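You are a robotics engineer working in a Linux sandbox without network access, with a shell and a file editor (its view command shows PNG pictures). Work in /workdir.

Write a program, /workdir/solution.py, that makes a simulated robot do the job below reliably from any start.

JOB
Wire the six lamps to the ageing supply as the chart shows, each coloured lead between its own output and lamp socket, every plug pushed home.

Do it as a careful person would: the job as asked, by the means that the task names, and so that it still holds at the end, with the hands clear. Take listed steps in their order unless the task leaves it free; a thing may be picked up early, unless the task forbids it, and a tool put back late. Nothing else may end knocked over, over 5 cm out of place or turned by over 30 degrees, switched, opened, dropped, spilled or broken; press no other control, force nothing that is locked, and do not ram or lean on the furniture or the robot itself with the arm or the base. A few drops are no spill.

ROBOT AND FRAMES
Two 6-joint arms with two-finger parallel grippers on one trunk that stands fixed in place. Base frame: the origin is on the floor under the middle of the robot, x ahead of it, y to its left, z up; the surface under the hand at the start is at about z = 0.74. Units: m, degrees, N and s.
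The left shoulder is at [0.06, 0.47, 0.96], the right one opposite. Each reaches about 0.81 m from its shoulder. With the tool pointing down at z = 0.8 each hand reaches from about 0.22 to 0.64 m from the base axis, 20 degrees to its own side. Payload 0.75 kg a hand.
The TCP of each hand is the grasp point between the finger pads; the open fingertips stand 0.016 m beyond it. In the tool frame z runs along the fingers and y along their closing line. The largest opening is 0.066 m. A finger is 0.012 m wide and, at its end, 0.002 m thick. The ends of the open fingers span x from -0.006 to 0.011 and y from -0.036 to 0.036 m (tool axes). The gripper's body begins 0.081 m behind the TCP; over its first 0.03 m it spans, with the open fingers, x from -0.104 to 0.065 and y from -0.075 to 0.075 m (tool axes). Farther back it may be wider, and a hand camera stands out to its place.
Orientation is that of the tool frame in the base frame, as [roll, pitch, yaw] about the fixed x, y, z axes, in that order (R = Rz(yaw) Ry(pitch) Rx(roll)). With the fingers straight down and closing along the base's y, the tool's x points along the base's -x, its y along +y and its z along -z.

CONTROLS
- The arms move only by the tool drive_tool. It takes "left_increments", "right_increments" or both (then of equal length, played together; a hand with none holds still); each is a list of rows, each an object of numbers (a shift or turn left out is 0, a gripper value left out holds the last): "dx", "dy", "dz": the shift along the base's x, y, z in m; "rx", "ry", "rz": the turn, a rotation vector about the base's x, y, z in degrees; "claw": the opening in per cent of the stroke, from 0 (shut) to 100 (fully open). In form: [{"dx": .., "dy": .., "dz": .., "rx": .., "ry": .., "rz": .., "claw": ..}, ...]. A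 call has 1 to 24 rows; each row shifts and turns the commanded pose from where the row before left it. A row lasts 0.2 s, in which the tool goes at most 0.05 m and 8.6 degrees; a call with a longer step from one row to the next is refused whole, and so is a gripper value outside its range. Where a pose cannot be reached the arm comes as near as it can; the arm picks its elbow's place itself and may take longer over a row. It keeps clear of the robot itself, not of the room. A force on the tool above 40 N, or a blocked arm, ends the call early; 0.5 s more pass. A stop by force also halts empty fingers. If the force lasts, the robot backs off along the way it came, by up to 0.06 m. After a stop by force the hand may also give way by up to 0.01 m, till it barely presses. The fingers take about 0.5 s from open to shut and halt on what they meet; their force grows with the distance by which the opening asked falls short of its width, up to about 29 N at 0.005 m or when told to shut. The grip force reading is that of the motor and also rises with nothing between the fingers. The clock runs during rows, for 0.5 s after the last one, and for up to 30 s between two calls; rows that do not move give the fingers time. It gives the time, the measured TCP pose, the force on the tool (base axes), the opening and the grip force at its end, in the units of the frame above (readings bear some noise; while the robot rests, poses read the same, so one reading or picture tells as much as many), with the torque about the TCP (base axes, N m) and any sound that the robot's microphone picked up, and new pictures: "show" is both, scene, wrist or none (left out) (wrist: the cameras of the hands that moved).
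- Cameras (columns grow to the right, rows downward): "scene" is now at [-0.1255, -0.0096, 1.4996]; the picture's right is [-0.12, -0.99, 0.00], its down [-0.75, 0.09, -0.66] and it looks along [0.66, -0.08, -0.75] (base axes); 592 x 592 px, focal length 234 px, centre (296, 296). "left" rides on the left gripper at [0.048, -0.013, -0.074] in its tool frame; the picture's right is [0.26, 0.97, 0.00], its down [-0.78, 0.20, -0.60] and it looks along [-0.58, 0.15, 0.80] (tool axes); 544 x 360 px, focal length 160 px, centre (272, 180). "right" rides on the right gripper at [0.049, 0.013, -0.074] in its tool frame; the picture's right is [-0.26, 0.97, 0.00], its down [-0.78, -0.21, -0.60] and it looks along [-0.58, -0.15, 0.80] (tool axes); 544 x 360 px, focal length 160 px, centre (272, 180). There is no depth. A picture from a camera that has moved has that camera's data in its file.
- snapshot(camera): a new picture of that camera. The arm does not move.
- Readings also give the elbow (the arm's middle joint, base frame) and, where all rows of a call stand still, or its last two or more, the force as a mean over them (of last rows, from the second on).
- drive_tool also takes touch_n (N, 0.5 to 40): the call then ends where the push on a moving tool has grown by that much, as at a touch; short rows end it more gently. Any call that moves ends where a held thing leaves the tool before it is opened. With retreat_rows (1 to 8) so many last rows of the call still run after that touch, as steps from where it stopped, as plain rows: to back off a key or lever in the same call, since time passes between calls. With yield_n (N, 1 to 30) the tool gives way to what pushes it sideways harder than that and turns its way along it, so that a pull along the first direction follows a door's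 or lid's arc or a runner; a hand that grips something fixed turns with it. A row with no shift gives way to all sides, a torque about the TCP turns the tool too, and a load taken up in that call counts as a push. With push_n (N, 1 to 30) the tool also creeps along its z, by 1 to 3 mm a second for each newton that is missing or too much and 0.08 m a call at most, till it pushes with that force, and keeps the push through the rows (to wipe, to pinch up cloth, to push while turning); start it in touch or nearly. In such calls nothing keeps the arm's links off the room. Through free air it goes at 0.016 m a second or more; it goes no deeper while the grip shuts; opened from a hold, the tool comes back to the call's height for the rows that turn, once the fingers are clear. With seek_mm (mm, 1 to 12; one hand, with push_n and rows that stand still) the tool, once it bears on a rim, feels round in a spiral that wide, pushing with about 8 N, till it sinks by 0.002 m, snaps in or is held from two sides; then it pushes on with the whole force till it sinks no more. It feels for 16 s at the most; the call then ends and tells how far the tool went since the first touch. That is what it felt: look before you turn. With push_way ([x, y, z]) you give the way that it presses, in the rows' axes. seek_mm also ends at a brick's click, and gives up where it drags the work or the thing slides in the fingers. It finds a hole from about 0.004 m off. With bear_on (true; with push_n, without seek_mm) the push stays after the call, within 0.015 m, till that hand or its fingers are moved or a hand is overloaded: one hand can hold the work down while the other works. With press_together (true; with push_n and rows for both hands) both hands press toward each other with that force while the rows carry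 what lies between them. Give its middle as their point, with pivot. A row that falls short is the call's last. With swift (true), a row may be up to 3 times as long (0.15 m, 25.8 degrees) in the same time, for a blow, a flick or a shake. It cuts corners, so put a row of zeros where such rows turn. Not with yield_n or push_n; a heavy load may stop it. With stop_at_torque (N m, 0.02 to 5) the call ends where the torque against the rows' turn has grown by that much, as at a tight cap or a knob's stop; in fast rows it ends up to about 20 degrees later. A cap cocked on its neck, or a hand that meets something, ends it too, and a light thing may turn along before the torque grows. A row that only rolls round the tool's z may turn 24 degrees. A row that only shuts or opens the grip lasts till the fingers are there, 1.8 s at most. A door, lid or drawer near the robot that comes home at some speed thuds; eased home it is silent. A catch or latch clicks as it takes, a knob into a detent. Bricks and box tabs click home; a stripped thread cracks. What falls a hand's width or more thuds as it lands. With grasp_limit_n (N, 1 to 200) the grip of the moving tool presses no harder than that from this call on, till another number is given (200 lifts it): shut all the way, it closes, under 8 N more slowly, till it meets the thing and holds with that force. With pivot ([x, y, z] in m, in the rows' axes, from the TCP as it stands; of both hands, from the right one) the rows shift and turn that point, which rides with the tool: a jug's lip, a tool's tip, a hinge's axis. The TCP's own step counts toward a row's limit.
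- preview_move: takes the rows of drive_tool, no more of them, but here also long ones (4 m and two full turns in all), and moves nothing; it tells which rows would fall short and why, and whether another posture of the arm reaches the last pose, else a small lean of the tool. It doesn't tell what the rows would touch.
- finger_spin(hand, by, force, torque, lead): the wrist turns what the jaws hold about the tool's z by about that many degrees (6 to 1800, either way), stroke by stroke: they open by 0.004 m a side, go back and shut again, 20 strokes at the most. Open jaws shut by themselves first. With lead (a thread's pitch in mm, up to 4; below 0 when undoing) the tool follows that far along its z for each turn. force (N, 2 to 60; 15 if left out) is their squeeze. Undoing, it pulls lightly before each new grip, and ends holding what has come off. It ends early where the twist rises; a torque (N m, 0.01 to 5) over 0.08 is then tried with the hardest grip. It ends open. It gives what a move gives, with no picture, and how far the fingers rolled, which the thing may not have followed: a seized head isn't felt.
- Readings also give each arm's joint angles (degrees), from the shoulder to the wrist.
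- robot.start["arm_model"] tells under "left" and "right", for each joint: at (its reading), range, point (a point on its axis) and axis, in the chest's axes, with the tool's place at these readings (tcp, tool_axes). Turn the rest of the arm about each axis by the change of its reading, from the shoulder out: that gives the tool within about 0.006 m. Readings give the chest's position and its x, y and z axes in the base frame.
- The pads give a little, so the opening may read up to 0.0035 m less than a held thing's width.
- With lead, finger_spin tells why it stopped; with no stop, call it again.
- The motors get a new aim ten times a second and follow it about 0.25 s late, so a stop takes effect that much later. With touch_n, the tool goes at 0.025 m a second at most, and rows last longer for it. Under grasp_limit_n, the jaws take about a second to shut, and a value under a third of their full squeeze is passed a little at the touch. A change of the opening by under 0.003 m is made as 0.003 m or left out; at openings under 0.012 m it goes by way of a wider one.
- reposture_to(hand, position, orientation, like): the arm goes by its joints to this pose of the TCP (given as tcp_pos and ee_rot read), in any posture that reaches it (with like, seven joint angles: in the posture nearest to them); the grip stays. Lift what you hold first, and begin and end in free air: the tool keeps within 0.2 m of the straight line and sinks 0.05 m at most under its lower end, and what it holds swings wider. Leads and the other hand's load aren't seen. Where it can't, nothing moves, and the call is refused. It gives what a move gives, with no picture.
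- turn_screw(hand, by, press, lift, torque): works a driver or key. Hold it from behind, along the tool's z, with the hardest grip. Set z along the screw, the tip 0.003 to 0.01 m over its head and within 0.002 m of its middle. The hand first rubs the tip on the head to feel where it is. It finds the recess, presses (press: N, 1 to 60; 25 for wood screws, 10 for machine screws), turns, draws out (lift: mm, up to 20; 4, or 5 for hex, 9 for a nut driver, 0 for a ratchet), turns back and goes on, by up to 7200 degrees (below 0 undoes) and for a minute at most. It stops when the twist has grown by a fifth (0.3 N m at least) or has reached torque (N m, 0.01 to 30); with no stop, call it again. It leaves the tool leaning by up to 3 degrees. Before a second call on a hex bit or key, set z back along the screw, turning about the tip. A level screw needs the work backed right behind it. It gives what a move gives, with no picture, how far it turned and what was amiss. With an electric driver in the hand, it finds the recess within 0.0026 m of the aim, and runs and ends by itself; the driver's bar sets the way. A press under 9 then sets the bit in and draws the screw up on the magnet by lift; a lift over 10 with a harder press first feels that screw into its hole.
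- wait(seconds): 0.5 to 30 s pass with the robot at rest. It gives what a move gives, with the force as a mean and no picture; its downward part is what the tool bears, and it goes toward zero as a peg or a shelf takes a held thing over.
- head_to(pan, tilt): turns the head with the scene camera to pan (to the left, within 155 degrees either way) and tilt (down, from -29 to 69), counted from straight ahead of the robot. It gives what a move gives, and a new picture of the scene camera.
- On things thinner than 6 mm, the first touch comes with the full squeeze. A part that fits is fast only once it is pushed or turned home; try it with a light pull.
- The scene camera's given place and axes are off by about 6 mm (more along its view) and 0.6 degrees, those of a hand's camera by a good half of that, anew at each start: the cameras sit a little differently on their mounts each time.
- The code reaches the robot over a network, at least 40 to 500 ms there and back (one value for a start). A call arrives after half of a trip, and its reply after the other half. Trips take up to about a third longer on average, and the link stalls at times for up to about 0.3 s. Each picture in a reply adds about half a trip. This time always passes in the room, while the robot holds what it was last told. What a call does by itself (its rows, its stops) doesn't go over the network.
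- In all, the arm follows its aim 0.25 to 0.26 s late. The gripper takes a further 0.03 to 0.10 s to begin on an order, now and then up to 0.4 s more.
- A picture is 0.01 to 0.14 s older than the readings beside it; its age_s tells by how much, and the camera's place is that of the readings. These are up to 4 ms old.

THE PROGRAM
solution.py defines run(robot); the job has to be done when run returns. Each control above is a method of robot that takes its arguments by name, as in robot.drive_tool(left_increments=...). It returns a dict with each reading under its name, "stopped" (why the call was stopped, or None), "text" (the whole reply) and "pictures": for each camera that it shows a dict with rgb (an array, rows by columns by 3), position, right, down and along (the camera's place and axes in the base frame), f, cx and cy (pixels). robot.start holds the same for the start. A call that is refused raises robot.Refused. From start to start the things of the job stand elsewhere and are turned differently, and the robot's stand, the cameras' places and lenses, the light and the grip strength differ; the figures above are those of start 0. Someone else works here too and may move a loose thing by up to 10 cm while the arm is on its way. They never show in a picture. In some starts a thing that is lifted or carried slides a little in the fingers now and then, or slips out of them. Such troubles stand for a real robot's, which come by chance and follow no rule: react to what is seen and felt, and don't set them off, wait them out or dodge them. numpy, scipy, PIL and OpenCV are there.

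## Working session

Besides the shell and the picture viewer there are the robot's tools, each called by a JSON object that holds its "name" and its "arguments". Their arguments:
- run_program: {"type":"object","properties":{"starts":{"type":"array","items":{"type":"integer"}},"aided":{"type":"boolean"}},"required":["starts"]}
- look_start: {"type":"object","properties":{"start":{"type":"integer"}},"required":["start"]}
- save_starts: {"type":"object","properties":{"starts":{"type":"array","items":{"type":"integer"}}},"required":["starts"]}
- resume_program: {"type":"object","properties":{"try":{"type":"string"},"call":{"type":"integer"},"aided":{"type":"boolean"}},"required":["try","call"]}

Start 0 reads:
clock: 0.0
left_tcp_pos: [0.3481, 0.0495, 0.9944]
left_ee_rot: [179.2, -0.5, 179.7]
left_contact_force: [0.3, -0.2, 0.3]
left_wrist_torque: [-0.01, -0.01, 0.03]
left_grip_width: 0.066
left_finger_force: 0.1
left_joint angles: [55.6, 33.1, 0.0, 54.0, 0.0, 94.0, 55.2]
left_elbow: [0.1811, 0.2941, 1.1792]
right_tcp_pos: [0.3919, -0.325, 1.0232]
right_ee_rot: [-179.8, -0.8, -179.9]
right_contact_force: [0.3, -0.5, 1.2]
right_wrist_torque: [-0.03, 0.0, 0.0]
right_grip_width: 0.066
right_finger_force: 0.0
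right_joint angles: [23.5, 1.4, 0.0, 95.4, 0.2, 84.0, 23.3]
right_elbow: [0.1212, -0.4428, 1.2579]
chest position: [0.0001, 0.0001, 0.9601]
chest axes: [[1.0, 0.0, 0.0], [0.0, 1.0, 0.0], [0.0, 0.0, 1.0]]
head pan, tilt: [-6.7, 48.7]
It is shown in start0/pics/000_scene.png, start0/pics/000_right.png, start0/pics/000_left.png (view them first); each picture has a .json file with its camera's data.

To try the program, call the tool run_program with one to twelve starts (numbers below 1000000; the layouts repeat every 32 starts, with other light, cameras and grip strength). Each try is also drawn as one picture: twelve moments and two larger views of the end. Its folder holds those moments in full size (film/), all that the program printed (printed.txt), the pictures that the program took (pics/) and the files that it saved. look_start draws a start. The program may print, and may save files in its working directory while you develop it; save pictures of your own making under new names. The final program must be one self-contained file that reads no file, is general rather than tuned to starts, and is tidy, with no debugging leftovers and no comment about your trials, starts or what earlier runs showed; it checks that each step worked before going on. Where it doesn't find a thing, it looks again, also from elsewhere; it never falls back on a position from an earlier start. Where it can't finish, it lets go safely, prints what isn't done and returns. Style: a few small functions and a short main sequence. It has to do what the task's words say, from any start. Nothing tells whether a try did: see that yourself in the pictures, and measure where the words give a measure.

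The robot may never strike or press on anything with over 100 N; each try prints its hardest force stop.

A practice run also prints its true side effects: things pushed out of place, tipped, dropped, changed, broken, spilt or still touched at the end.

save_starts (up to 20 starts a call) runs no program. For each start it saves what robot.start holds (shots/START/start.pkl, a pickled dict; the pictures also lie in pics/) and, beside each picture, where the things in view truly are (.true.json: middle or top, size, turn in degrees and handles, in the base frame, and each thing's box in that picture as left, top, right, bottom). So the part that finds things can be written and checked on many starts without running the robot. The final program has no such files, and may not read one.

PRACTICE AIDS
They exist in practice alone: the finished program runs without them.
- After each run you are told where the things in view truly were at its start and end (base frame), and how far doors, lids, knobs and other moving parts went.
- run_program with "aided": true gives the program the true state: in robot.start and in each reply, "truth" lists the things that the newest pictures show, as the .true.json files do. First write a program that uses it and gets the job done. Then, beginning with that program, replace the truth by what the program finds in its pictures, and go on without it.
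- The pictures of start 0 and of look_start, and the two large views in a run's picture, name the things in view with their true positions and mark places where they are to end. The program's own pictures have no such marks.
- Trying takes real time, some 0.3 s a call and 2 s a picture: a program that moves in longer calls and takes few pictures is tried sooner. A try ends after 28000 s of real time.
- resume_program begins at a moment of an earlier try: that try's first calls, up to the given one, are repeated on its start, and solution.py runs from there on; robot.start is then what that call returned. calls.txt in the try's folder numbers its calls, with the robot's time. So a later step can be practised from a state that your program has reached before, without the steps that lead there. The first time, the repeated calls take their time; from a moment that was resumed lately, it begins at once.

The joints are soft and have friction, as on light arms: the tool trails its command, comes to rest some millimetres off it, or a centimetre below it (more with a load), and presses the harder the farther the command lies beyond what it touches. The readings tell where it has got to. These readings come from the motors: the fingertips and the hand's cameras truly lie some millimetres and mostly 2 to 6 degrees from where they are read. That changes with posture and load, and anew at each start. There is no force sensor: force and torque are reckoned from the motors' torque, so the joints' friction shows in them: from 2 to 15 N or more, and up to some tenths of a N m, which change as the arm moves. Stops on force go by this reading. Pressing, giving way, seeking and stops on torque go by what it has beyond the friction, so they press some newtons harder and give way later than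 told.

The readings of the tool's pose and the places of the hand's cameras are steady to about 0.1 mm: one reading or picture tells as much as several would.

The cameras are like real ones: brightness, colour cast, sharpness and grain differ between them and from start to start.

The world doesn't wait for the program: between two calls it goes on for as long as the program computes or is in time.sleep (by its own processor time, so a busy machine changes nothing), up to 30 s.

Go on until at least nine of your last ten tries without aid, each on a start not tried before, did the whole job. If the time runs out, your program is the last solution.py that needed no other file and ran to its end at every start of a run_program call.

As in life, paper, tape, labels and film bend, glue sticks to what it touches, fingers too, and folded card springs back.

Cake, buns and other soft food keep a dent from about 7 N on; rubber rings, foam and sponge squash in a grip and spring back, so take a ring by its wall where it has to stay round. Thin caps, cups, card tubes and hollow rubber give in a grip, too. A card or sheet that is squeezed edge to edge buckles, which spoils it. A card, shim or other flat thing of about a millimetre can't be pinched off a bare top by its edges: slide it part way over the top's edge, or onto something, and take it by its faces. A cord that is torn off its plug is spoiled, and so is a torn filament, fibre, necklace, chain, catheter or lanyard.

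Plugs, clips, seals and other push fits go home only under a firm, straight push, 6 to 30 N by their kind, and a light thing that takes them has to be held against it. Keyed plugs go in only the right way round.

```bash
cd /workdir; ls -laR . | head -50; cat start0/pics/*.json; nproc; free -g; python3 -V
```

```text
.:
total 16
drwxr-xr-x  4 agent agent 4096 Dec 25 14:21 .
drwxr-xr-x 22 root  root  4096 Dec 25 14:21 ..
drwxr-xr-x  2 agent agent 4096 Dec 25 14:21 pics
drwxr-xr-x  3 agent agent 4096 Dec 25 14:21 start0

./pics:
total 8
drwxr-xr-x 2 agent agent 4096 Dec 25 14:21 .
drwxr-xr-x 4 agent agent 4096 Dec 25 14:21 ..

./start0:
total 12
drwxr-xr-x 3 agent agent 4096 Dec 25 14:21 .
drwxr-xr-x 4 agent agent 4096 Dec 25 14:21 ..
drwxr-xr-x 2 agent agent 4096 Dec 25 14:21 pics

./start0/pics:
total 1028
drwxr-xr-x 2 agent agent   4096 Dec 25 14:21 .
drwxr-xr-x 3 agent agent   4096 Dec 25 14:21 ..
-rw-r--r-- 1 agent agent    197 Jan  1  1970 000_left.json
-rw-r--r-- 1 agent agent 312118 Jan  1  1970 000_left.png
-rw-r--r-- 1 agent agent    199 Jan  1  1970 000_right.json
-rw-r--r-- 1 agent agent 240072 Jan  1  1970 000_right.png
-rw-r--r-- 1 agent agent    199 Jan  1  1970 000_scene.json
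-rw-r--r-- 1 agent agent 474149 Jan  1  1970 000_scene.png
{"position": [0.3004, 0.0355, 1.0683], "right": [-0.2498, 0.9681, 0.0173], "down": [0.7834, 0.1916, 0.5911], "along": [0.569, 0.1612, -0.8064], "f": 160.1, "cx": 272.0, "cy": 180.0, "age_s": 0.021}{"position": [0.3443, -0.3128, 1.0979], "right": [0.2548, 0.967, -0.0061], "down": [0.7848, -0.2032, 0.5856], "along": [0.565, -0.1541, -0.8106], "f": 160.1, "cx": 272.0, "cy": 180.0, "age_s": 0.018}{"position": [-0.1255, -0.0096, 1.4996], "right": [-0.1172, -0.9931, 0.0], "down": [-0.7456, 0.088, -0.6606], "along": [0.6561, -0.0774, -0.7507], "f": 233.7, "cx": 296.0, "cy": 296.0, "age_s": 0.03}2
               total        used        free      shared  buff/cache   available
Mem:               3           0           3           0           0           3
Swap:              0           0           0
Python 3.13.15
```

View /workdir/start0/pics/000_scene.png

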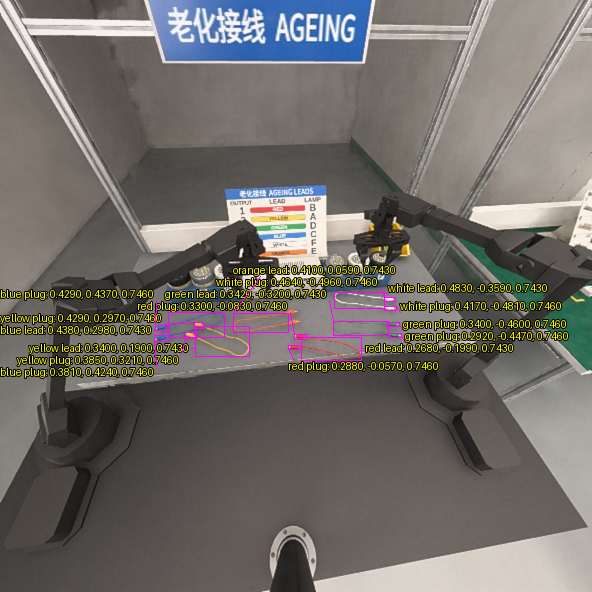

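View /workdir/start0/pics/000_right.png

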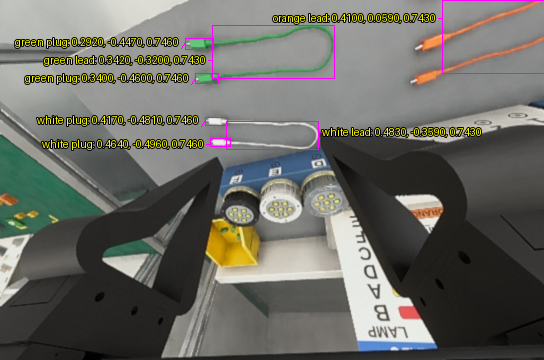

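View /workdir/start0/pics/000_left.png

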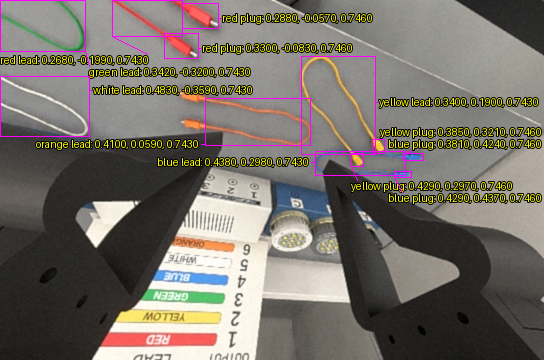

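{"name": "save_starts", "arguments": {"starts": [0,1,2,3,4,5,6,7,8,9,10,11,12,13,14,15,16,17,18,19]}}

```text
shots/0: start.pkl, pics/000_scene.true.json, pics/000_right.true.json, pics/000_left.true.json
shots/1: start.pkl, pics/000_scene.true.json, pics/000_right.true.json, pics/000_left.true.json
shots/2: start.pkl, pics/000_scene.true.json, pics/000_right.true.json, pics/000_left.true.json
shots/3: start.pkl, pics/000_scene.true.json, pics/000_right.true.json, pics/000_left.true.json
shots/4: start.pkl, pics/000_scene.true.json, pics/000_right.true.json, pics/000_left.true.json
shots/5: start.pkl, pics/000_scene.true.json, pics/000_right.true.json, pics/000_left.true.json
shots/6: start.pkl, pics/000_scene.true.json, pics/000_right.true.json, pics/000_left.true.json
shots/7: start.pkl, pics/000_scene.true.json, pics/000_right.true.json, pics/000_left.true.json
shots/8: start.pkl, pics/000_scene.true.json, pics/000_right.true.json, pics/000_left.true.json
shots/9: start.pkl, pics/000_scene.true.json, pics/000_right.true.json, pics/000_left.true.json
shots/10: start.pkl, pics/000_scene.true.json, pics/000_right.true.json, pics/000_left.true.json
shots/11: start.pkl, pics/000_scene.true.json, pics/000_right.true.json, pics/000_left.true.json
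shots/12: start.pkl, pics/000_scene.true.json, pics/000_right.true.json, pics/000_left.true.json
shots/13: start.pkl, pics/000_scene.true.json, pics/000_right.true.json, pics/000_left.true.json
shots/14: start.pkl, pics/000_scene.true.json, pics/000_right.true.json, pics/000_left.true.json
shots/15: start.pkl, pics/000_scene.true.json, pics/000_right.true.json, pics/000_left.true.json
shots/16: start.pkl, pics/000_scene.true.json, pics/000_right.true.json, pics/000_left.true.json
shots/17: start.pkl, pics/000_scene.true.json, pics/000_right.true.json, pics/000_left.true.json
shots/18: start.pkl, pics/000_scene.true.json, pics/000_right.true.json, pics/000_left.true.json
shots/19: start.pkl, pics/000_scene.true.json, pics/000_right.true.json, pics/000_left.true.json
```

```bash
cd /workdir; ls -R shots | head -40; cat shots/0/pics/*scene*.true.json; pip list 2>/dev/null
```

```text
shots:
0
1
10
11
12
13
14
15
16
17
18
19
2
3
4
5
6
7
8
9

shots/0:
pics
start.pkl

shots/0/pics:
000_left.json
000_left.png
000_left.true.json
000_right.json
000_right.png
000_right.true.json
000_scene.json
000_scene.png
000_scene.true.json

shots/1:
pics
start.pkl
{"time_s": 0.0, "things": [{"name": "red lead", "centre": [0.268, -0.199, 0.743], "corners": [[0.213, -0.275, 0.741], [0.245, -0.289, 0.742], [0.323, -0.109, 0.746], [0.285, -0.083, 0.746]], "top_z": 0.747, "box": [301, 337, 361, 360]}, {"name": "red plug", "centre": [0.288, -0.057, 0.746], "size": [0.013, 0.013, 0.038], "yaw": -13.0, "tilt": 90, "foot_top_z": [0.74, 0.753], "box": [288, 345, 301, 349]}, {"name": "red plug", "centre": [0.33, -0.083, 0.746], "size": [0.013, 0.013, 0.038], "yaw": -44.0, "tilt": 90, "foot_top_z": [0.74, 0.753], "box": [294, 334, 306, 339]}, {"name": "yellow lead", "centre": [0.34, 0.19, 0.743], "corners":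 [[0.278, 0.125, 0.742], [0.309, 0.102, 0.742], [0.416, 0.274, 0.746], [0.372, 0.298, 0.746]], "top_z": 0.747, "box": [195, 326, 249, 356]}, {"name": "yellow plug", "centre": [0.385, 0.321, 0.746], "size": [0.013, 0.013, 0.038], "yaw": -155.0, "tilt": 90, "foot_top_z": [0.74, 0.753], "box": [185, 332, 196, 338]}, {"name": "yellow plug", "centre": [0.429, 0.297, 0.746], "size": [0.013, 0.013, 0.038], "yaw": 76.0, "tilt": 90, "foot_top_z": [0.74, 0.753], "box": [194, 322, 203, 328]}, {"name": "green lead", "centre": [0.342, -0.32, 0.743], "corners": [[0.298, -0.421, 0.746], [0.344, -0.434, 0.746], [0.377, -0.236, 0.742], [0.341, -0.227, 0.742]], "top_z": 0.747, "box": [333, 321, 388, 335]}, {"name": "green plug", "centre": [0.292, -0.447, 0.746], "size": [0.013, 0.013, 0.038], "yaw": -101.0, "tilt": 90, "foot_top_z": [0.74, 0.753], "box": [388, 333, 401, 337]}, {"name": "green plug", "centre": [0.34, -0.46, 0.746], "size": [0.013, 0.013, 0.038], "yaw": 36.0, "tilt": 90, "foot_top_z": [0.74, 0.753], "box": [386, 322, 399, 326]}, {"name": "blue lead", "centre": [0.438, 0.298, 0.743], "corners": [[0.387, 0.398, 0.746], [0.446, 0.205, 0.742], [0.476, 0.217, 0.742], [0.436, 0.411, 0.746]], "top_z": 0.747, "box": [168, 312, 224, 337]}, {"name": "blue plug", "centre": [0.381, 0.424, 0.746], "size": [0.013, 0.013, 0.038], "yaw": -21.0, "tilt": 90, "foot_top_z": [0.74, 0.753], "box": [154, 335, 168, 341]}, {"name": "blue plug", "centre": [0.429, 0.437, 0.746], "size": [0.013, 0.013, 0.038], "yaw": -138.0, "tilt": 90, "foot_top_z": [0.74, 0.753], "box": [155, 325, 168, 330]}, {"name": "white lead", "centre": [0.483, -0.359, 0.743], "corners": [[0.425, -0.455, 0.746], [0.473, -0.471, 0.746], [0.532, -0.284, 0.742], [0.494, -0.268, 0.742]], "top_z": 0.747, "box": [334, 292, 384, 308]},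 {"name": "white plug", "centre": [0.417, -0.481, 0.746], "size": [0.013, 0.013, 0.038], "yaw": -128.0, "tilt": 90, "foot_top_z": [0.74, 0.753], "box": [384, 306, 396, 310]}, {"name": "white plug", "centre": [0.464, -0.496, 0.746], "size": [0.013, 0.013, 0.038], "yaw": -86.0, "tilt": 90, "foot_top_z": [0.74, 0.753], "box": [384, 297, 395, 301]}, {"name": "orange lead", "centre": [0.41, 0.059, 0.743], "corners": [[0.388, 0.151, 0.742], [0.393, -0.053, 0.746], [0.443, -0.049, 0.746], [0.424, 0.151, 0.742]], "top_z": 0.747, "box": [233, 313, 288, 332]}]}
```

View /tmp/a.png

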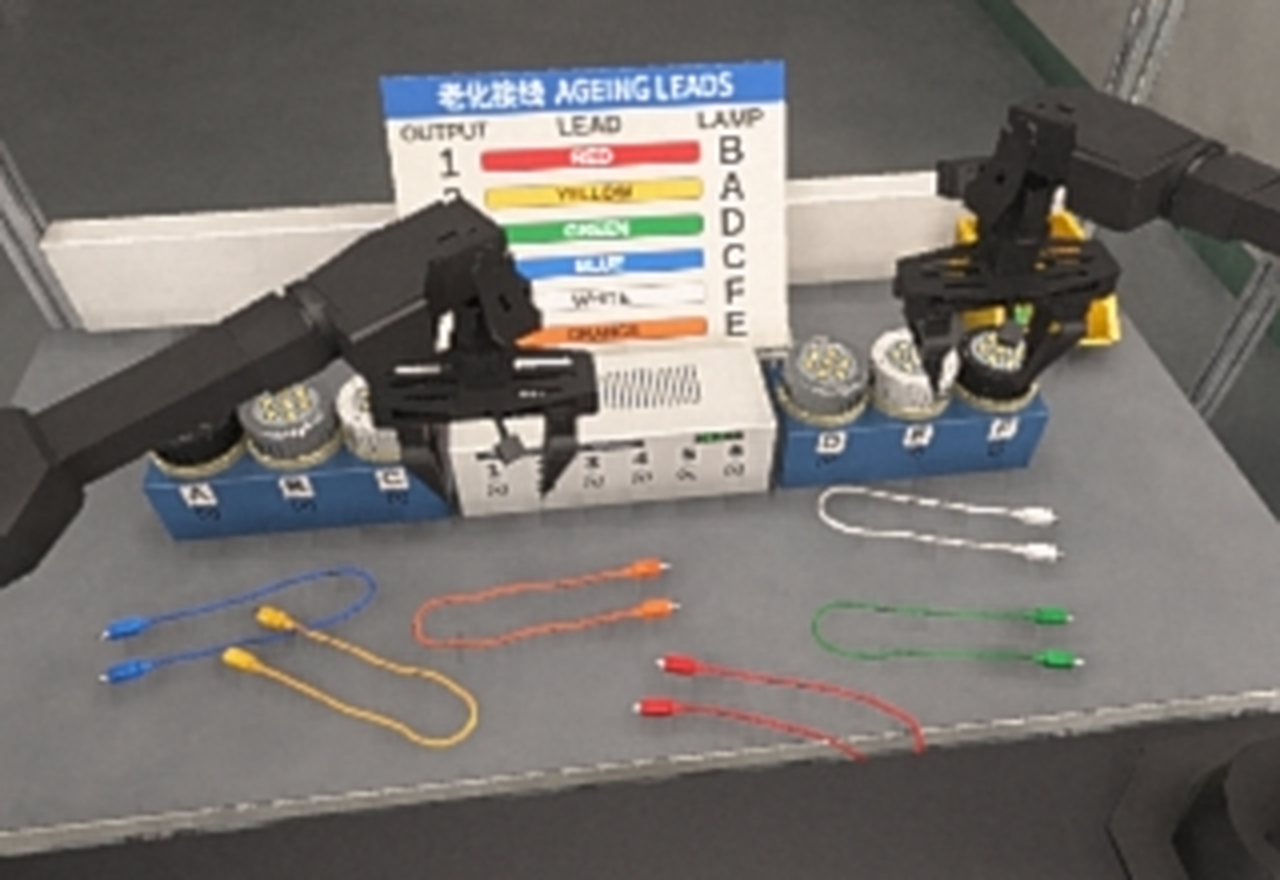

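View /tmp/b.png

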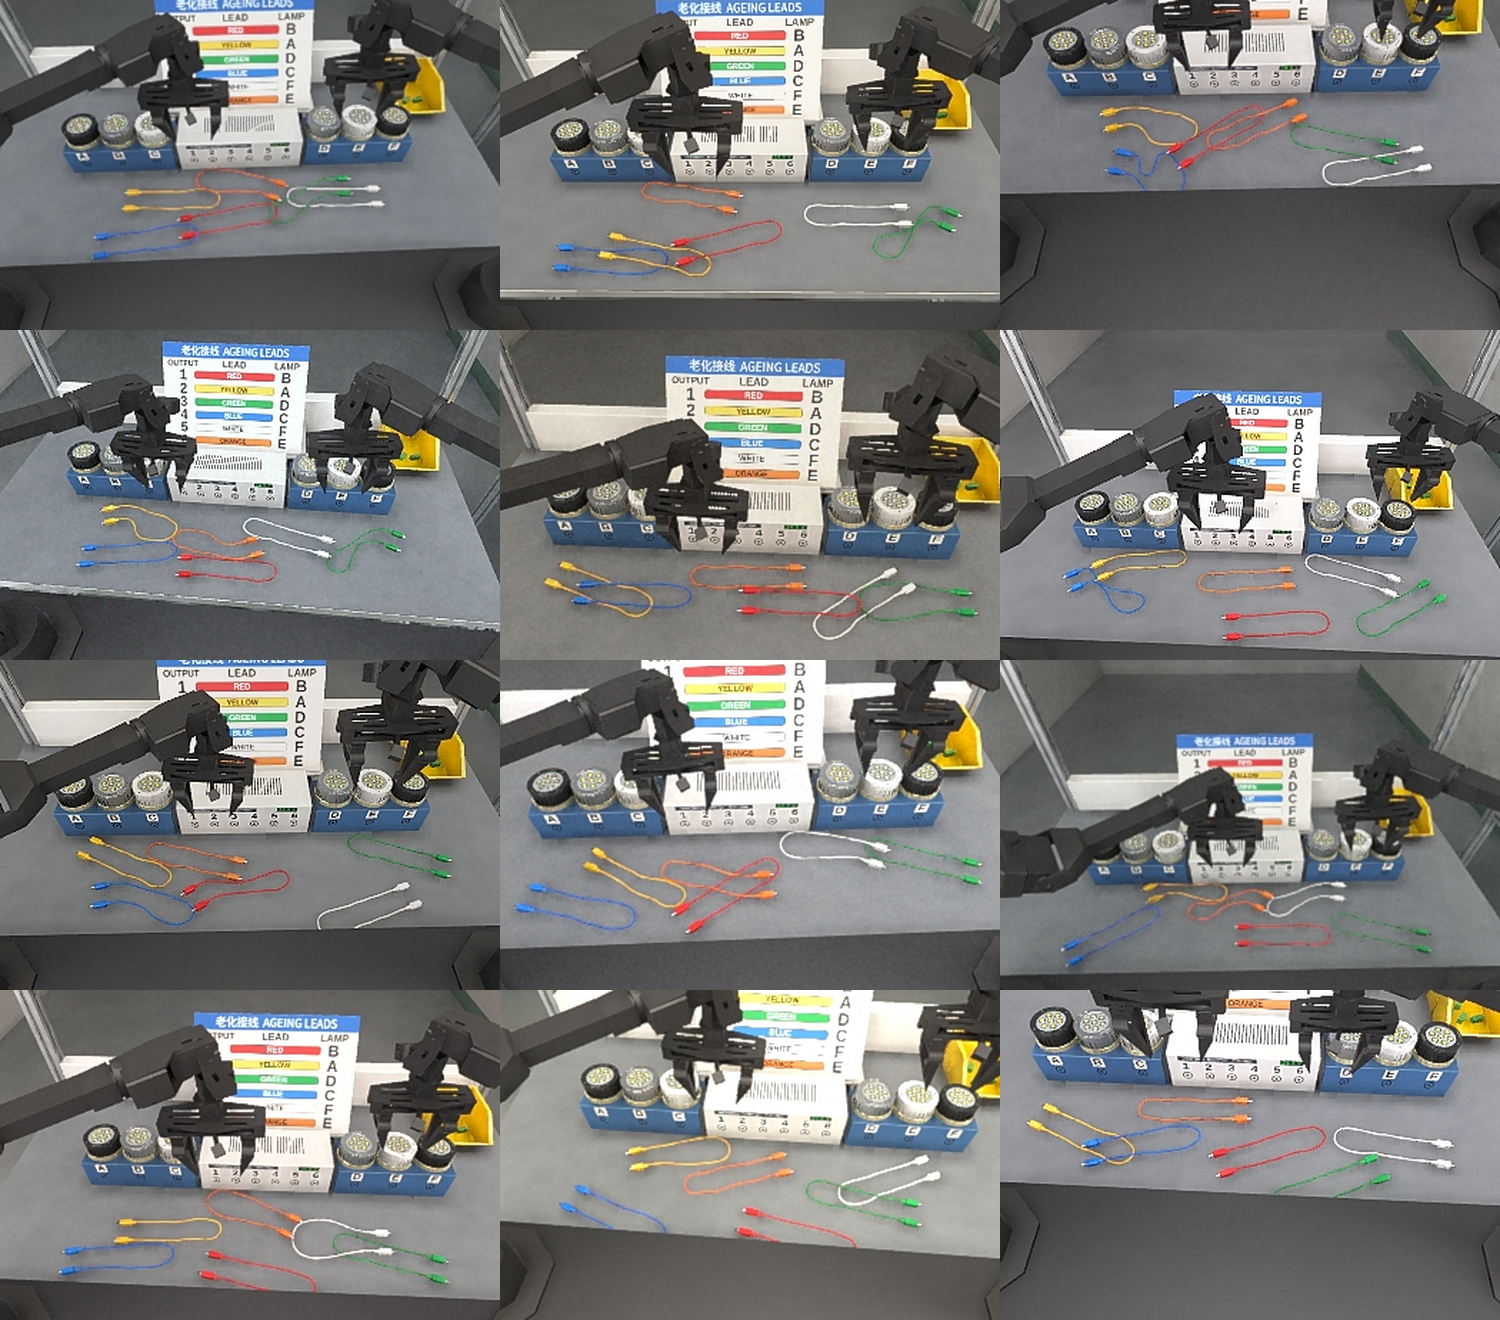

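{"name": "save_starts", "arguments": {"starts": [20,21,22,23,24,25,26,27,28,29,30,31]}}

```text
shots/20: start.pkl, pics/000_scene.true.json, pics/000_right.true.json, pics/000_left.true.json
shots/21: start.pkl, pics/000_scene.true.json, pics/000_right.true.json, pics/000_left.true.json
shots/22: start.pkl, pics/000_scene.true.json, pics/000_right.true.json, pics/000_left.true.json
shots/23: start.pkl, pics/000_scene.true.json, pics/000_right.true.json, pics/000_left.true.json
shots/24: start.pkl, pics/000_scene.true.json, pics/000_right.true.json, pics/000_left.true.json
shots/25: start.pkl, pics/000_scene.true.json, pics/000_right.true.json, pics/000_left.true.json
shots/26: start.pkl, pics/000_scene.true.json, pics/000_right.true.json, pics/000_left.true.json
shots/27: start.pkl, pics/000_scene.true.json, pics/000_right.true.json, pics/000_left.true.json
shots/28: start.pkl, pics/000_scene.true.json, pics/000_right.true.json, pics/000_left.true.json
shots/29: start.pkl, pics/000_scene.true.json, pics/000_right.true.json, pics/000_left.true.json
shots/30: start.pkl, pics/000_scene.true.json, pics/000_right.true.json, pics/000_left.true.json
shots/31: start.pkl, pics/000_scene.true.json, pics/000_right.true.json, pics/000_left.true.json
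```

```bash
cd /workdir; python3 -c "
import json,glob,collections
names=collections.Counter()
for s in range(20):
    for c in ['scene','left','right']:
        t=json.load(open(f'shots/{s}/pics/000_{c}.true.json'))
        for x in t['things']:
            names[x['name']]+=1
print(names)
for s in [3,12]:
  t=json.load(open(f'shots/{s}/pics/000_scene.true.json'))
  for x in t['things']: print(x)
"
```

```text
Counter({'red plug': 120, 'yellow plug': 120, 'green plug': 120, 'blue plug': 120, 'white plug': 120, 'red lead': 60, 'yellow lead': 60, 'green lead': 60, 'blue lead': 60, 'white lead': 60, 'orange lead': 60})
{'name': 'red lead', 'centre': [0.383, 0.044, 0.743], 'corners': [[0.3, 0.119, 0.748], [0.42, -0.042, 0.742], [0.449, -0.022, 0.742], [0.34, 0.148, 0.746]], 'top_z': 0.749, 'box': [248, 244, 305, 280]}
{'name': 'red plug', 'centre': [0.284, 0.141, 0.747], 'size': [0.013, 0.013, 0.038], 'yaw': -92.0, 'tilt': 88, 'foot_top_z': [0.74, 0.754], 'box': [244, 280, 257, 288]}
{'name': 'red plug', 'centre': [0.325, 0.17, 0.747], 'size': [0.013, 0.013, 0.038], 'yaw': 123.0, 'tilt': 90, 'foot_top_z': [0.74, 0.753], 'box': [236, 269, 249, 277]}
{'name': 'yellow lead', 'centre': [0.399, 0.206, 0.743], 'corners': [[0.349, 0.139, 0.742], [0.398, 0.121, 0.742], [0.442, 0.314, 0.746], [0.394, 0.298, 0.746]], 'top_z': 0.747, 'box': [203, 245, 258, 271]}
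{'name': 'yellow plug', 'centre': [0.386, 0.324, 0.746], 'size': [0.013, 0.013, 0.038], 'yaw': -116.0, 'tilt': 90, 'foot_top_z': [0.74, 0.753], 'box': [192, 256, 206, 263]}
{'name': 'yellow plug', 'centre': [0.434, 0.339, 0.746], 'size': [0.013, 0.013, 0.038], 'yaw': -93.0, 'tilt': 90, 'foot_top_z': [0.74, 0.753], 'box': [189, 245, 203, 251]}
{'name': 'green lead', 'centre': [0.343, -0.202, 0.743], 'corners': [[0.29, -0.302, 0.747], [0.338, -0.315, 0.746], [0.387, -0.125, 0.742], [0.349, -0.111, 0.742]], 'top_z': 0.747, 'box': [323, 257, 386, 281]}
{'name': 'green plug', 'centre': [0.283, -0.327, 0.747], 'size': [0.013, 0.013, 0.038], 'yaw': -105.0, 'tilt': 90, 'foot_top_z': [0.74, 0.753], 'box': [384, 279, 399, 285]}
{'name': 'green plug', 'centre': [0.331, -0.341, 0.746], 'size': [0.013, 0.013, 0.038], 'yaw': -66.0, 'tilt': 90, 'foot_top_z': [0.74, 0.753], 'box': [386, 267, 400, 273]}
{'name': 'blue lead', 'centre': [0.26, 0.2, 0.743], 'corners': [[0.193, 0.185, 0.742], [0.253, 0.139, 0.742], [0.319, 0.191, 0.742], [0.266, 0.275, 0.746]], 'top_z': 0.747, 'box': [207, 276, 250, 303]}
{'name': 'blue plug', 'centre': [0.272, 0.301, 0.746], 'size': [0.013, 0.013, 0.038], 'yaw': -163.0, 'tilt': 90, 'foot_top_z': [0.74, 0.753], 'box': [193, 286, 207, 292]}
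{'name': 'blue plug', 'centre': [0.321, 0.29, 0.746], 'size': [0.013, 0.013, 0.038], 'yaw': -174.0, 'tilt': 90, 'foot_top_z': [0.74, 0.753], 'box': [199, 273, 213, 279]}
{'name': 'white lead', 'centre': [0.266, -0.267, 0.743], 'corners': [[0.233, -0.182, 0.742], [0.259, -0.379, 0.746], [0.309, -0.371, 0.746], [0.274, -0.178, 0.742]], 'top_z': 0.747, 'box': [345, 275, 411, 300]}
{'name': 'white plug', 'centre': [0.264, -0.406, 0.746], 'size': [0.013, 0.013, 0.038], 'yaw': -118.0, 'tilt': 90, 'foot_top_z': [0.74, 0.753], 'box': [410, 284, 424, 290]}
{'name': 'white plug', 'centre': [0.313, -0.398, 0.746], 'size': [0.013, 0.013, 0.038], 'yaw': 58.0, 'tilt': 90, 'foot_top_z': [0.74, 0.753], 'box': [404, 272, 418, 277]}
{'name': 'orange lead', 'centre': [0.38, -0.002, 0.744], 'corners': [[0.328, 0.078, 0.742], [0.4, -0.112, 0.746], [0.446, -0.093, 0.748], [0.362, 0.09, 0.742]], 'top_z': 0.748, 'box': [265, 243, 324, 275]}
{'name': 'red lead', 'centre': [0.338, -0.041, 0.743], 'corners': [[0.273, 0.051, 0.746], [0.355, -0.132, 0.742], [0.388, -0.12, 0.742], [0.319, 0.07, 0.746]], 'top_z': 0.747, 'box': [281, 265, 348, 295]}
{'name': 'red plug', 'centre': [0.262, 0.076, 0.746], 'size': [0.013, 0.013, 0.038], 'yaw': -91.0, 'tilt': 90, 'foot_top_z': [0.74, 0.753], 'box': [271, 294, 287, 301]}
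{'name': 'red plug', 'centre': [0.308, 0.095, 0.746], 'size': [0.013, 0.013, 0.038], 'yaw': -40.0, 'tilt': 90, 'foot_top_z': [0.74, 0.753], 'box': [266, 280, 281, 287]}
{'name': 'yellow lead', 'centre': [0.332, 0.365, 0.743], 'corners': [[0.28, 0.287, 0.742], [0.315, 0.275, 0.742], [0.397, 0.457, 0.747], [0.35, 0.475, 0.746]], 'top_z': 0.747, 'box': [151, 255, 214, 291]}
{'name': 'yellow plug', 'centre': [0.361, 0.5, 0.746], 'size': [0.013, 0.013, 0.038], 'yaw': -167.0, 'tilt': 90, 'foot_top_z': [0.74, 0.753], 'box': [139, 261, 151, 268]}
{'name': 'yellow plug', 'centre': [0.407, 0.481, 0.746], 'size': [0.013, 0.013, 0.038], 'yaw': -67.0, 'tilt': 90, 'foot_top_z': [0.74, 0.753], 'box': [149, 249, 162, 256]}
{'name': 'green lead', 'centre': [0.237, -0.116, 0.743], 'corners': [[0.183, -0.041, 0.742], [0.258, -0.227, 0.746], [0.304, -0.207, 0.746], [0.218, -0.026, 0.742]], 'top_z': 0.747, 'box': [311, 290, 381, 315]}
{'name': 'green plug', 'centre': [0.268, -0.251, 0.746], 'size': [0.013, 0.013, 0.038], 'yaw': -89.0, 'tilt': 90, 'foot_top_z': [0.74, 0.753], 'box': [380, 298, 395, 306]}
{'name': 'green plug', 'centre': [0.314, -0.231, 0.746], 'size': [0.013, 0.013, 0.038], 'yaw': -48.0, 'tilt': 90, 'foot_top_z': [0.74, 0.753], 'box': [372, 284, 386, 292]}
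{'name': 'blue lead', 'centre': [0.334, 0.231, 0.744], 'corners': [[0.28, 0.33, 0.747], [0.343, 0.139, 0.742], [0.374, 0.15, 0.742], [0.327, 0.342, 0.747]], 'top_z': 0.748, 'box': [192, 264, 261, 289]}
{'name': 'blue plug', 'centre': [0.272, 0.356, 0.747], 'size': [0.013, 0.013, 0.038], 'yaw': -73.0, 'tilt': 88, 'foot_top_z': [0.74, 0.754], 'box': [177, 287, 193, 294]}
{'name': 'blue plug', 'centre': [0.318, 0.367, 0.747], 'size': [0.013, 0.013, 0.038], 'yaw': -69.0, 'tilt': 88, 'foot_top_z': [0.74, 0.754], 'box': [177, 273, 193, 281]}
{'name': 'white lead', 'centre': [0.353, -0.252, 0.743], 'corners': [[0.311, -0.357, 0.746], [0.361, -0.364, 0.746], [0.388, -0.17, 0.742], [0.347, -0.161, 0.742]], 'top_z': 0.747, 'box': [354, 266, 423, 291]}
{'name': 'white plug', 'centre': [0.307, -0.383, 0.746], 'size': [0.013, 0.013, 0.038], 'yaw': -118.0, 'tilt': 90, 'foot_top_z': [0.74, 0.753], 'box': [423, 288, 439, 295]}
{'name': 'white plug', 'centre': [0.357, -0.391, 0.746], 'size': [0.013, 0.013, 0.038], 'yaw': -77.0, 'tilt': 90, 'foot_top_z': [0.74, 0.753], 'box': [422, 274, 438, 281]}
{'name': 'orange lead', 'centre': [0.422, 0.182, 0.743], 'corners': [[0.403, 0.275, 0.742], [0.4, 0.071, 0.746], [0.45, 0.073, 0.746], [0.439, 0.273, 0.742]], 'top_z': 0.747, 'box': [217, 246, 282, 262]}
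```

{"name": "look_start", "arguments": {"start": 3}}

```text
clock: 0.0
left_tcp_pos: [0.3466, 0.0612, 0.9945]
left_ee_rot: [179.2, -0.7, 179.7]
left_contact_force: [-0.4, 0.2, -0.6]
left_wrist_torque: [0.04, -0.02, 0.01]
left_grip_width: 0.066
left_finger_force: 0.1
left_joint angles: [54.9, 30.4, 0.0, 58.6, 0.1, 92.1, 54.6]
left_elbow: [0.177, 0.3039, 1.1891]
right_tcp_pos: [0.3928, -0.2772, 1.0166]
right_ee_rot: [-179.6, -0.8, -179.8]
right_contact_force: [0.1, 0.3, 0.5]
right_wrist_torque: [0.0, -0.03, 0.04]
right_grip_width: 0.066
right_finger_force: 0.1
right_joint angles: [30.0, 5.9, 0.0, 91.0, 0.0, 84.1, 29.8]
right_elbow: [0.138, -0.4251, 1.2521]
chest position: [0.0, 0.0001, 0.96]
chest axes: [[1.0, 0.0, 0.0], [0.0, 1.0, 0.0], [0.0, 0.0, 1.0]]
head pan, tilt: [-1.1, 62.1]
pictures: runs/003_start3/pics/000_scene.png, runs/003_start3/pics/000_right.png, runs/003_start3/pics/000_left.png
```

```bash
cd /workdir; python3 -c "
from PIL import Image
import pickle, numpy as np
for part in range(2):
  W=Image.new('RGB',(1600,1200))
  for i in range(16):
    s=pickle.load(open(f'shots/{i+16*part}/start.pkl','rb'))
    p=s['pictures']['scene']
    # view on the plane x=0.55
    yy,zz=np.meshgrid(np.linspace(0.55,-0.55,400),np.linspace(1.2,0.375,300))
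    P=np.stack([np.full_like(yy,0.55),yy,zz],-1)-p['position']
    u=p['cx']+p['f']*(P@p['right'])/(P@p['along']); v=p['cy']+p['f']*(P@p['down'])/(P@p['along'])
    import cv2
    im=cv2.remap(p['rgb'],u.astype('f4'),v.astype('f4'),cv2.INTER_CUBIC)
    W.paste(Image.fromarray(im),(400*(i%4),300*(i//4)))
    print(i+16*part,p['position'],p['f'],s['head pan, tilt'],s['pictures']['left']['f'],s['pictures']['right']['f'],s['left_tcp_pos'],s['right_tcp_pos'])
  W.save(f'/tmp/c{part}.png')
"
```

```text
0 [-0.1255 -0.0096  1.4996] 233.7 [-6.7, 48.7] 160.1 160.1 [0.3481, 0.0495, 0.9944] [0.3919, -0.325, 1.0232]
1 [-0.129  -0.0032  1.494 ] 243.7 [-2.4, 52.7] 160.1 160.1 [0.3408, 0.0931, 1.0323] [0.3506, -0.2257, 1.0666]
2 [-1.2430e-01  1.0000e-03  1.5005e+00] 276.7 [0.7, 48.0] 160.1 160.1 [0.2734, 0.0941, 1.0784] [0.3615, -0.2086, 1.045]
3 [-1.402e-01 -1.300e-03  1.482e+00] 263.0 [-1.1, 62.1] 160.1 160.1 [0.3466, 0.0612, 0.9945] [0.3928, -0.2772, 1.0166]
4 [-0.1263  0.0081  1.4981] 242.4 [5.7, 49.7] 160.1 160.1 [0.3439, 0.2369, 1.0205] [0.3344, -0.1109, 1.0479]
5 [-0.1202  0.0041  1.5075] 303.2 [2.7, 43.3] 160.1 160.1 [0.3344, 0.1122, 0.9951] [0.3133, -0.1638, 1.1007]
6 [-0.1206  0.0034  1.5066] 239.4 [2.3, 43.9] 160.1 160.1 [0.2809, 0.0683, 1.0777] [0.4128, -0.2725, 1.0424]
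7 [-0.1285 -0.0022  1.4947] 259.3 [-1.6, 52.2] 160.1 160.1 [0.3465, 0.0598, 0.9941] [0.2917, -0.1995, 1.1167]
8 [-0.127  -0.0028  1.4966] 285.5 [-2.0, 50.8] 160.1 160.1 [0.341, 0.0885, 0.995] [0.3466, -0.233, 1.0666]
9 [-0.1203 -0.0025  1.5071] 221.9 [-1.6, 43.5] 160.1 160.1 [0.3491, 0.0428, 0.9942] [0.3357, -0.2474, 1.0485]
10 [-0.1241  0.0037  1.5009] 258.3 [2.6, 47.7] 160.1 160.1 [0.2771, 0.082, 1.0685] [0.3466, -0.2329, 1.0611]
11 [-0.132   0.0069  1.4907] 271.5 [5.4, 55.1] 160.1 160.1 [0.3379, 0.1011, 1.0385] [0.3337, -0.2518, 1.0955]
12 [-0.1392  0.0034  1.4828] 287.4 [2.9, 61.4] 160.1 160.1 [0.2607, 0.1265, 1.0932] [0.336, -0.1041, 0.9954]
13 [-0.1271 -0.0102  1.4972] 290.7 [-7.2, 50.3] 160.1 160.1 [0.3508, 0.0268, 0.9938] [0.4122, -0.4057, 1.0228]
14 [-0.1303 -0.0039  1.4923] 302.2 [-2.8, 53.8] 160.1 160.1 [0.2841, 0.0508, 1.0542] [0.3371, -0.2477, 1.1115]
15 [-0.1311  0.0058  1.4917] 285.1 [4.4, 54.4] 160.1 160.1 [0.3478, 0.0503, 0.9942] [0.3541, -0.2215, 1.034]
16 [-1.2680e-01 -2.0000e-04  1.4968e+00] 237.5 [-0.1, 50.6] 160.1 160.1 [0.2866, 0.0306, 1.0516] [0.3893, -0.3101, 1.0427]
17 [-0.1279 -0.0086  1.4959] 248.4 [-6.2, 51.2] 160.1 160.1 [0.3387, 0.0977, 0.9953] [0.3048, -0.1793, 1.103]
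18 [-0.127   0.0062  1.497 ] 277.9 [4.4, 50.5] 160.1 160.1 [0.3187, 0.1518, 1.0406] [0.3285, -0.128, 1.0381]
19 [-0.1335 -0.0042  1.4886] 230.8 [-3.2, 56.7] 160.1 160.1 [0.3462, 0.0652, 0.9946] [0.3152, -0.275, 1.0806]
20 [-1.2910e-01  4.0000e-04  1.4938e+00] 247.7 [0.3, 52.8] 160.1 160.1 [0.2818, 0.0635, 1.0553] [0.3023, -0.1832, 1.0804]
21 [-0.1219 -0.0027  1.5043] 280.4 [-1.8, 45.4] 160.1 160.1 [0.3511, 0.0215, 0.9941] [0.3507, -0.2984, 1.1062]
22 [-0.1221  0.0048  1.5042] 302.4 [3.3, 45.4] 160.1 160.1 [0.2632, 0.1207, 1.0874] [0.2979, -0.1903, 1.1159]
23 [-0.1291  0.007   1.4944] 250.1 [5.1, 52.4] 160.1 160.1 [0.2796, 0.0716, 1.0449] [0.3277, -0.1293, 0.9958]
24 [-0.1245 -0.0035  1.5003] 284.8 [-2.4, 48.2] 160.1 160.1 [0.3452, 0.072, 1.026] [0.3002, -0.1871, 1.0922]
25 [-0.1238  0.0054  1.5016] 300.0 [3.8, 47.3] 160.1 160.1 [0.3403, 0.0897, 1.0225] [0.3607, -0.2094, 1.0387]
26 [-0.1403 -0.0063  1.482 ] 226.7 [-5.4, 62.0] 160.1 160.1 [0.35, 0.041, 0.9949] [0.41, -0.3037, 1.05]
27 [-1.369e-01  1.000e-03  1.485e+00] 242.7 [0.8, 59.6] 160.1 160.1 [0.3341, 0.1118, 0.9951] [0.3106, -0.1691, 1.1084]
28 [-0.124  -0.0067  1.5013] 297.3 [-4.6, 47.4] 160.1 160.1 [0.2872, 0.021, 1.061] [0.4295, -0.4068, 1.0192]
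29 [-0.1384  0.0073  1.484 ] 271.6 [6.0, 60.4] 160.1 160.1 [0.277, 0.0825, 1.0583] [0.4101, -0.214, 0.9953]
30 [-0.1319 -0.0046  1.4906] 237.4 [-3.5, 55.2] 160.1 160.1 [0.349, 0.0453, 0.9945] [0.3631, -0.3276, 1.0567]
31 [-1.1680e-01  1.2000e-03  1.4968e+00] 255.4 [0.8, 46.3] 160.1 160.1 [0.3424, 0.0844, 0.995] [0.2821, -0.2138, 1.1197]
```

View /tmp/c1.png

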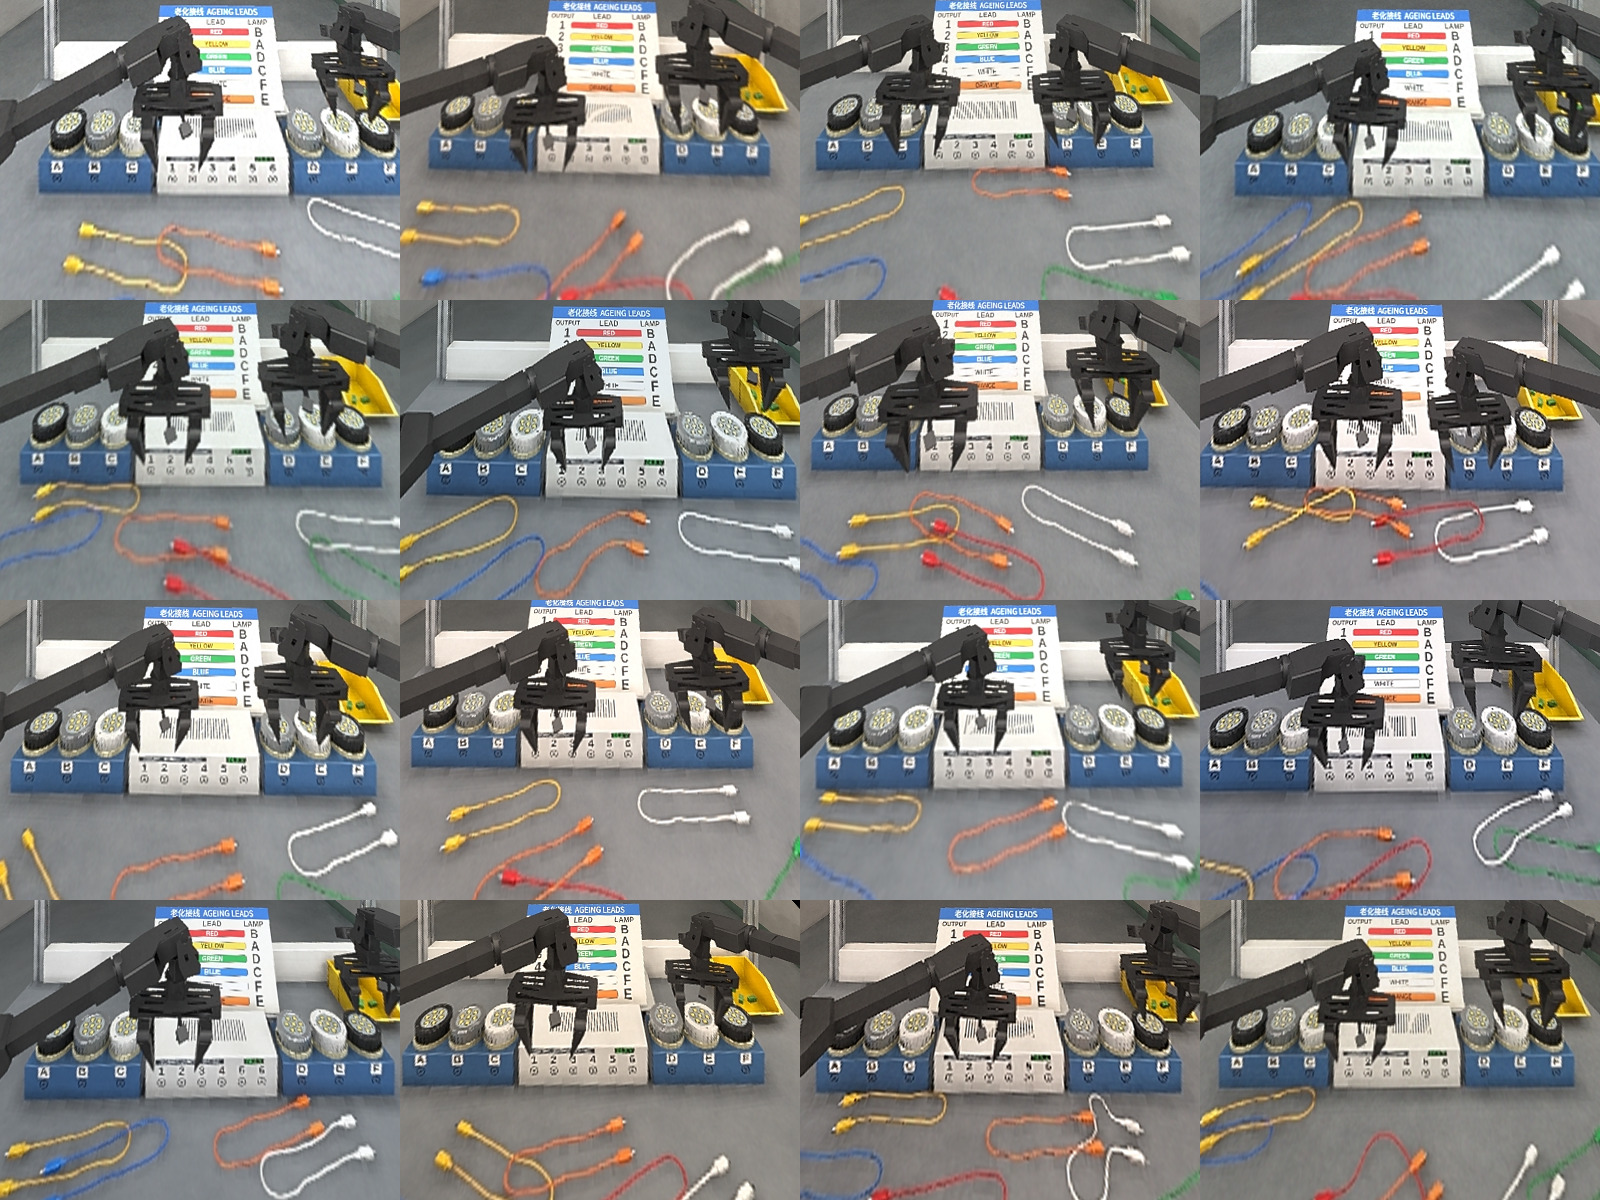

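```bash
mkdir -p /workdir/dev; cd /workdir; cat > dev/base.py <<'EOF'
import pickle, time
import numpy as np
import cv2
from scipy.spatial.transform import Rotation as Rot

LOG = []
def rec(tag, r):
    LOG.append((tag, r))
    return r
def dump():
    pickle.dump(LOG, open('log.pkl', 'wb'))

def tool(heading, tilt):
    down = np.diag([-1., 1., -1.])
    return Rot.from_euler('z', heading, degrees=True).as_matrix() @ Rot.from_euler('y', -tilt, degrees=True).as_matrix() @ down

def pose(r, h):
    return np.array(r[h + '_tcp_pos']), Rot.from_euler('xyz', r[h + '_ee_rot'], degrees=True).as_matrix()

def rows_to(p0, R0, p1, R1, step=0.04, turn=8.0, n=None):
    d = np.array(p1) - p0
    w = Rot.from_matrix(R1 @ R0.T).as_rotvec(degrees=True)
    n = n or max(1, int(np.ceil(max(np.linalg.norm(d) / step, np.linalg.norm(w) / turn))))
    return [dict(dx=d[0] / n, dy=d[1] / n, dz=d[2] / n, rx=w[0] / n, ry=w[1] / n, rz=w[2] / n) for _ in range(n)]

def brief(r, h):
    return f"t={r['clock']} {h} p={r[h+'_tcp_pos']} rot={r[h+'_ee_rot']} F={r[h+'_contact_force']} T={r[h+'_wrist_torque']} w={r[h+'_grip_width']} ff={r[h+'_finger_force']} q={r[h+'_joint angles']} stop={r['stopped']}"
EOF
cat dev/base.py > solution.py; cat >> solution.py <<'EOF'

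def run(robot):
    r = robot.start
    rec('start', r)
    cmd = {h: pose(r, h) for h in ('left', 'right')}
    def go(h, p, R, show='none', tag='', **kw):
        rows = rows_to(*cmd[h], p, R)
        cmd[h] = (np.array(p), R)
        while rows:
            r = robot.drive_tool(**{h + '_increments': rows[:24]}, show=show if len(rows) <= 24 else 'none', **kw)
            rows = rows[24:]
        print(tag, 'cmd', np.round(p, 4), np.round(Rot.from_matrix(R).as_euler('xyz', degrees=True), 1), brief(r, h))
        return rec(tag, r)
    go('left', [0.36, 0.50, 1.0], tool(0, 0))
    r = go('right', [0.36, -0.50, 1.0], tool(0, 0))
    print(r['text'])
    r = robot.head_to(pan=0, tilt=50); rec('head', r)
    print(r['text'])
    go('left', [0.40, 0.0, 0.92], tool(0, 0), 'both', 'a')
    go('left', [0.40, 0.0, 0.85], tool(0, 20), 'wrist', 'b')
    go('left', [0.45, 0.0, 0.80], tool(0, 25), 'wrist', 'c')
    go('left', [0.48, 0.0, 0.785], tool(0, 25), 'both', 'd')
    for i in range(3):
        r = robot.drive_tool(left_increments=[dict(dx=0)]); print('still', brief(r, 'left'))
    for i in range(5):
        r = robot.drive_tool(left_increments=[dict(dy=0.001)]); print('y+1', brief(r, 'left'))
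    for i in range(5):
        r = robot.drive_tool(left_increments=[dict(dy=-0.001)]); print('y-1', brief(r, 'left'))
    for i in range(5):
        r = robot.drive_tool(left_increments=[dict(dz=0.001)]); print('z+1', brief(r, 'left'))
    for i in range(5):
        r = robot.drive_tool(left_increments=[dict(dz=-0.001)]); print('z-1', brief(r, 'left'))
    for c in (50, 20, 0):
        r = robot.drive_tool(left_increments=[dict(claw=c)], show='wrist'); print('claw', brief(r, 'left')); rec('claw', r)
    go('left', [0.48, 0.10, 0.785], tool(0, 25), 'wrist', 'e')
    go('left', [0.48, 0.20, 0.785], tool(0, 25), 'wrist', 'f')
    go('left', [0.48, 0.30, 0.785], tool(0, 25), 'wrist', 'g')
    go('left', [0.40, 0.30, 0.90], tool(0, 25), 'wrist', 'h')
    go('left', [0.36, 0.30, 0.95], tool(-90, 25), 'both', 'i')
    go('right', [0.40, -0.2, 0.92], tool(0, 0), 'wrist', 'j')
    go('right', [0.48, -0.2, 0.785], tool(0, 25), 'wrist', 'k')
    go('right', [0.48, -0.1, 0.785], tool(0, 25), 'wrist', 'l')
    go('right', [0.40, -0.1, 0.92], tool(0, 25), 'wrist', 'm')
    dump()
EOF
```

```text
(no output)
```

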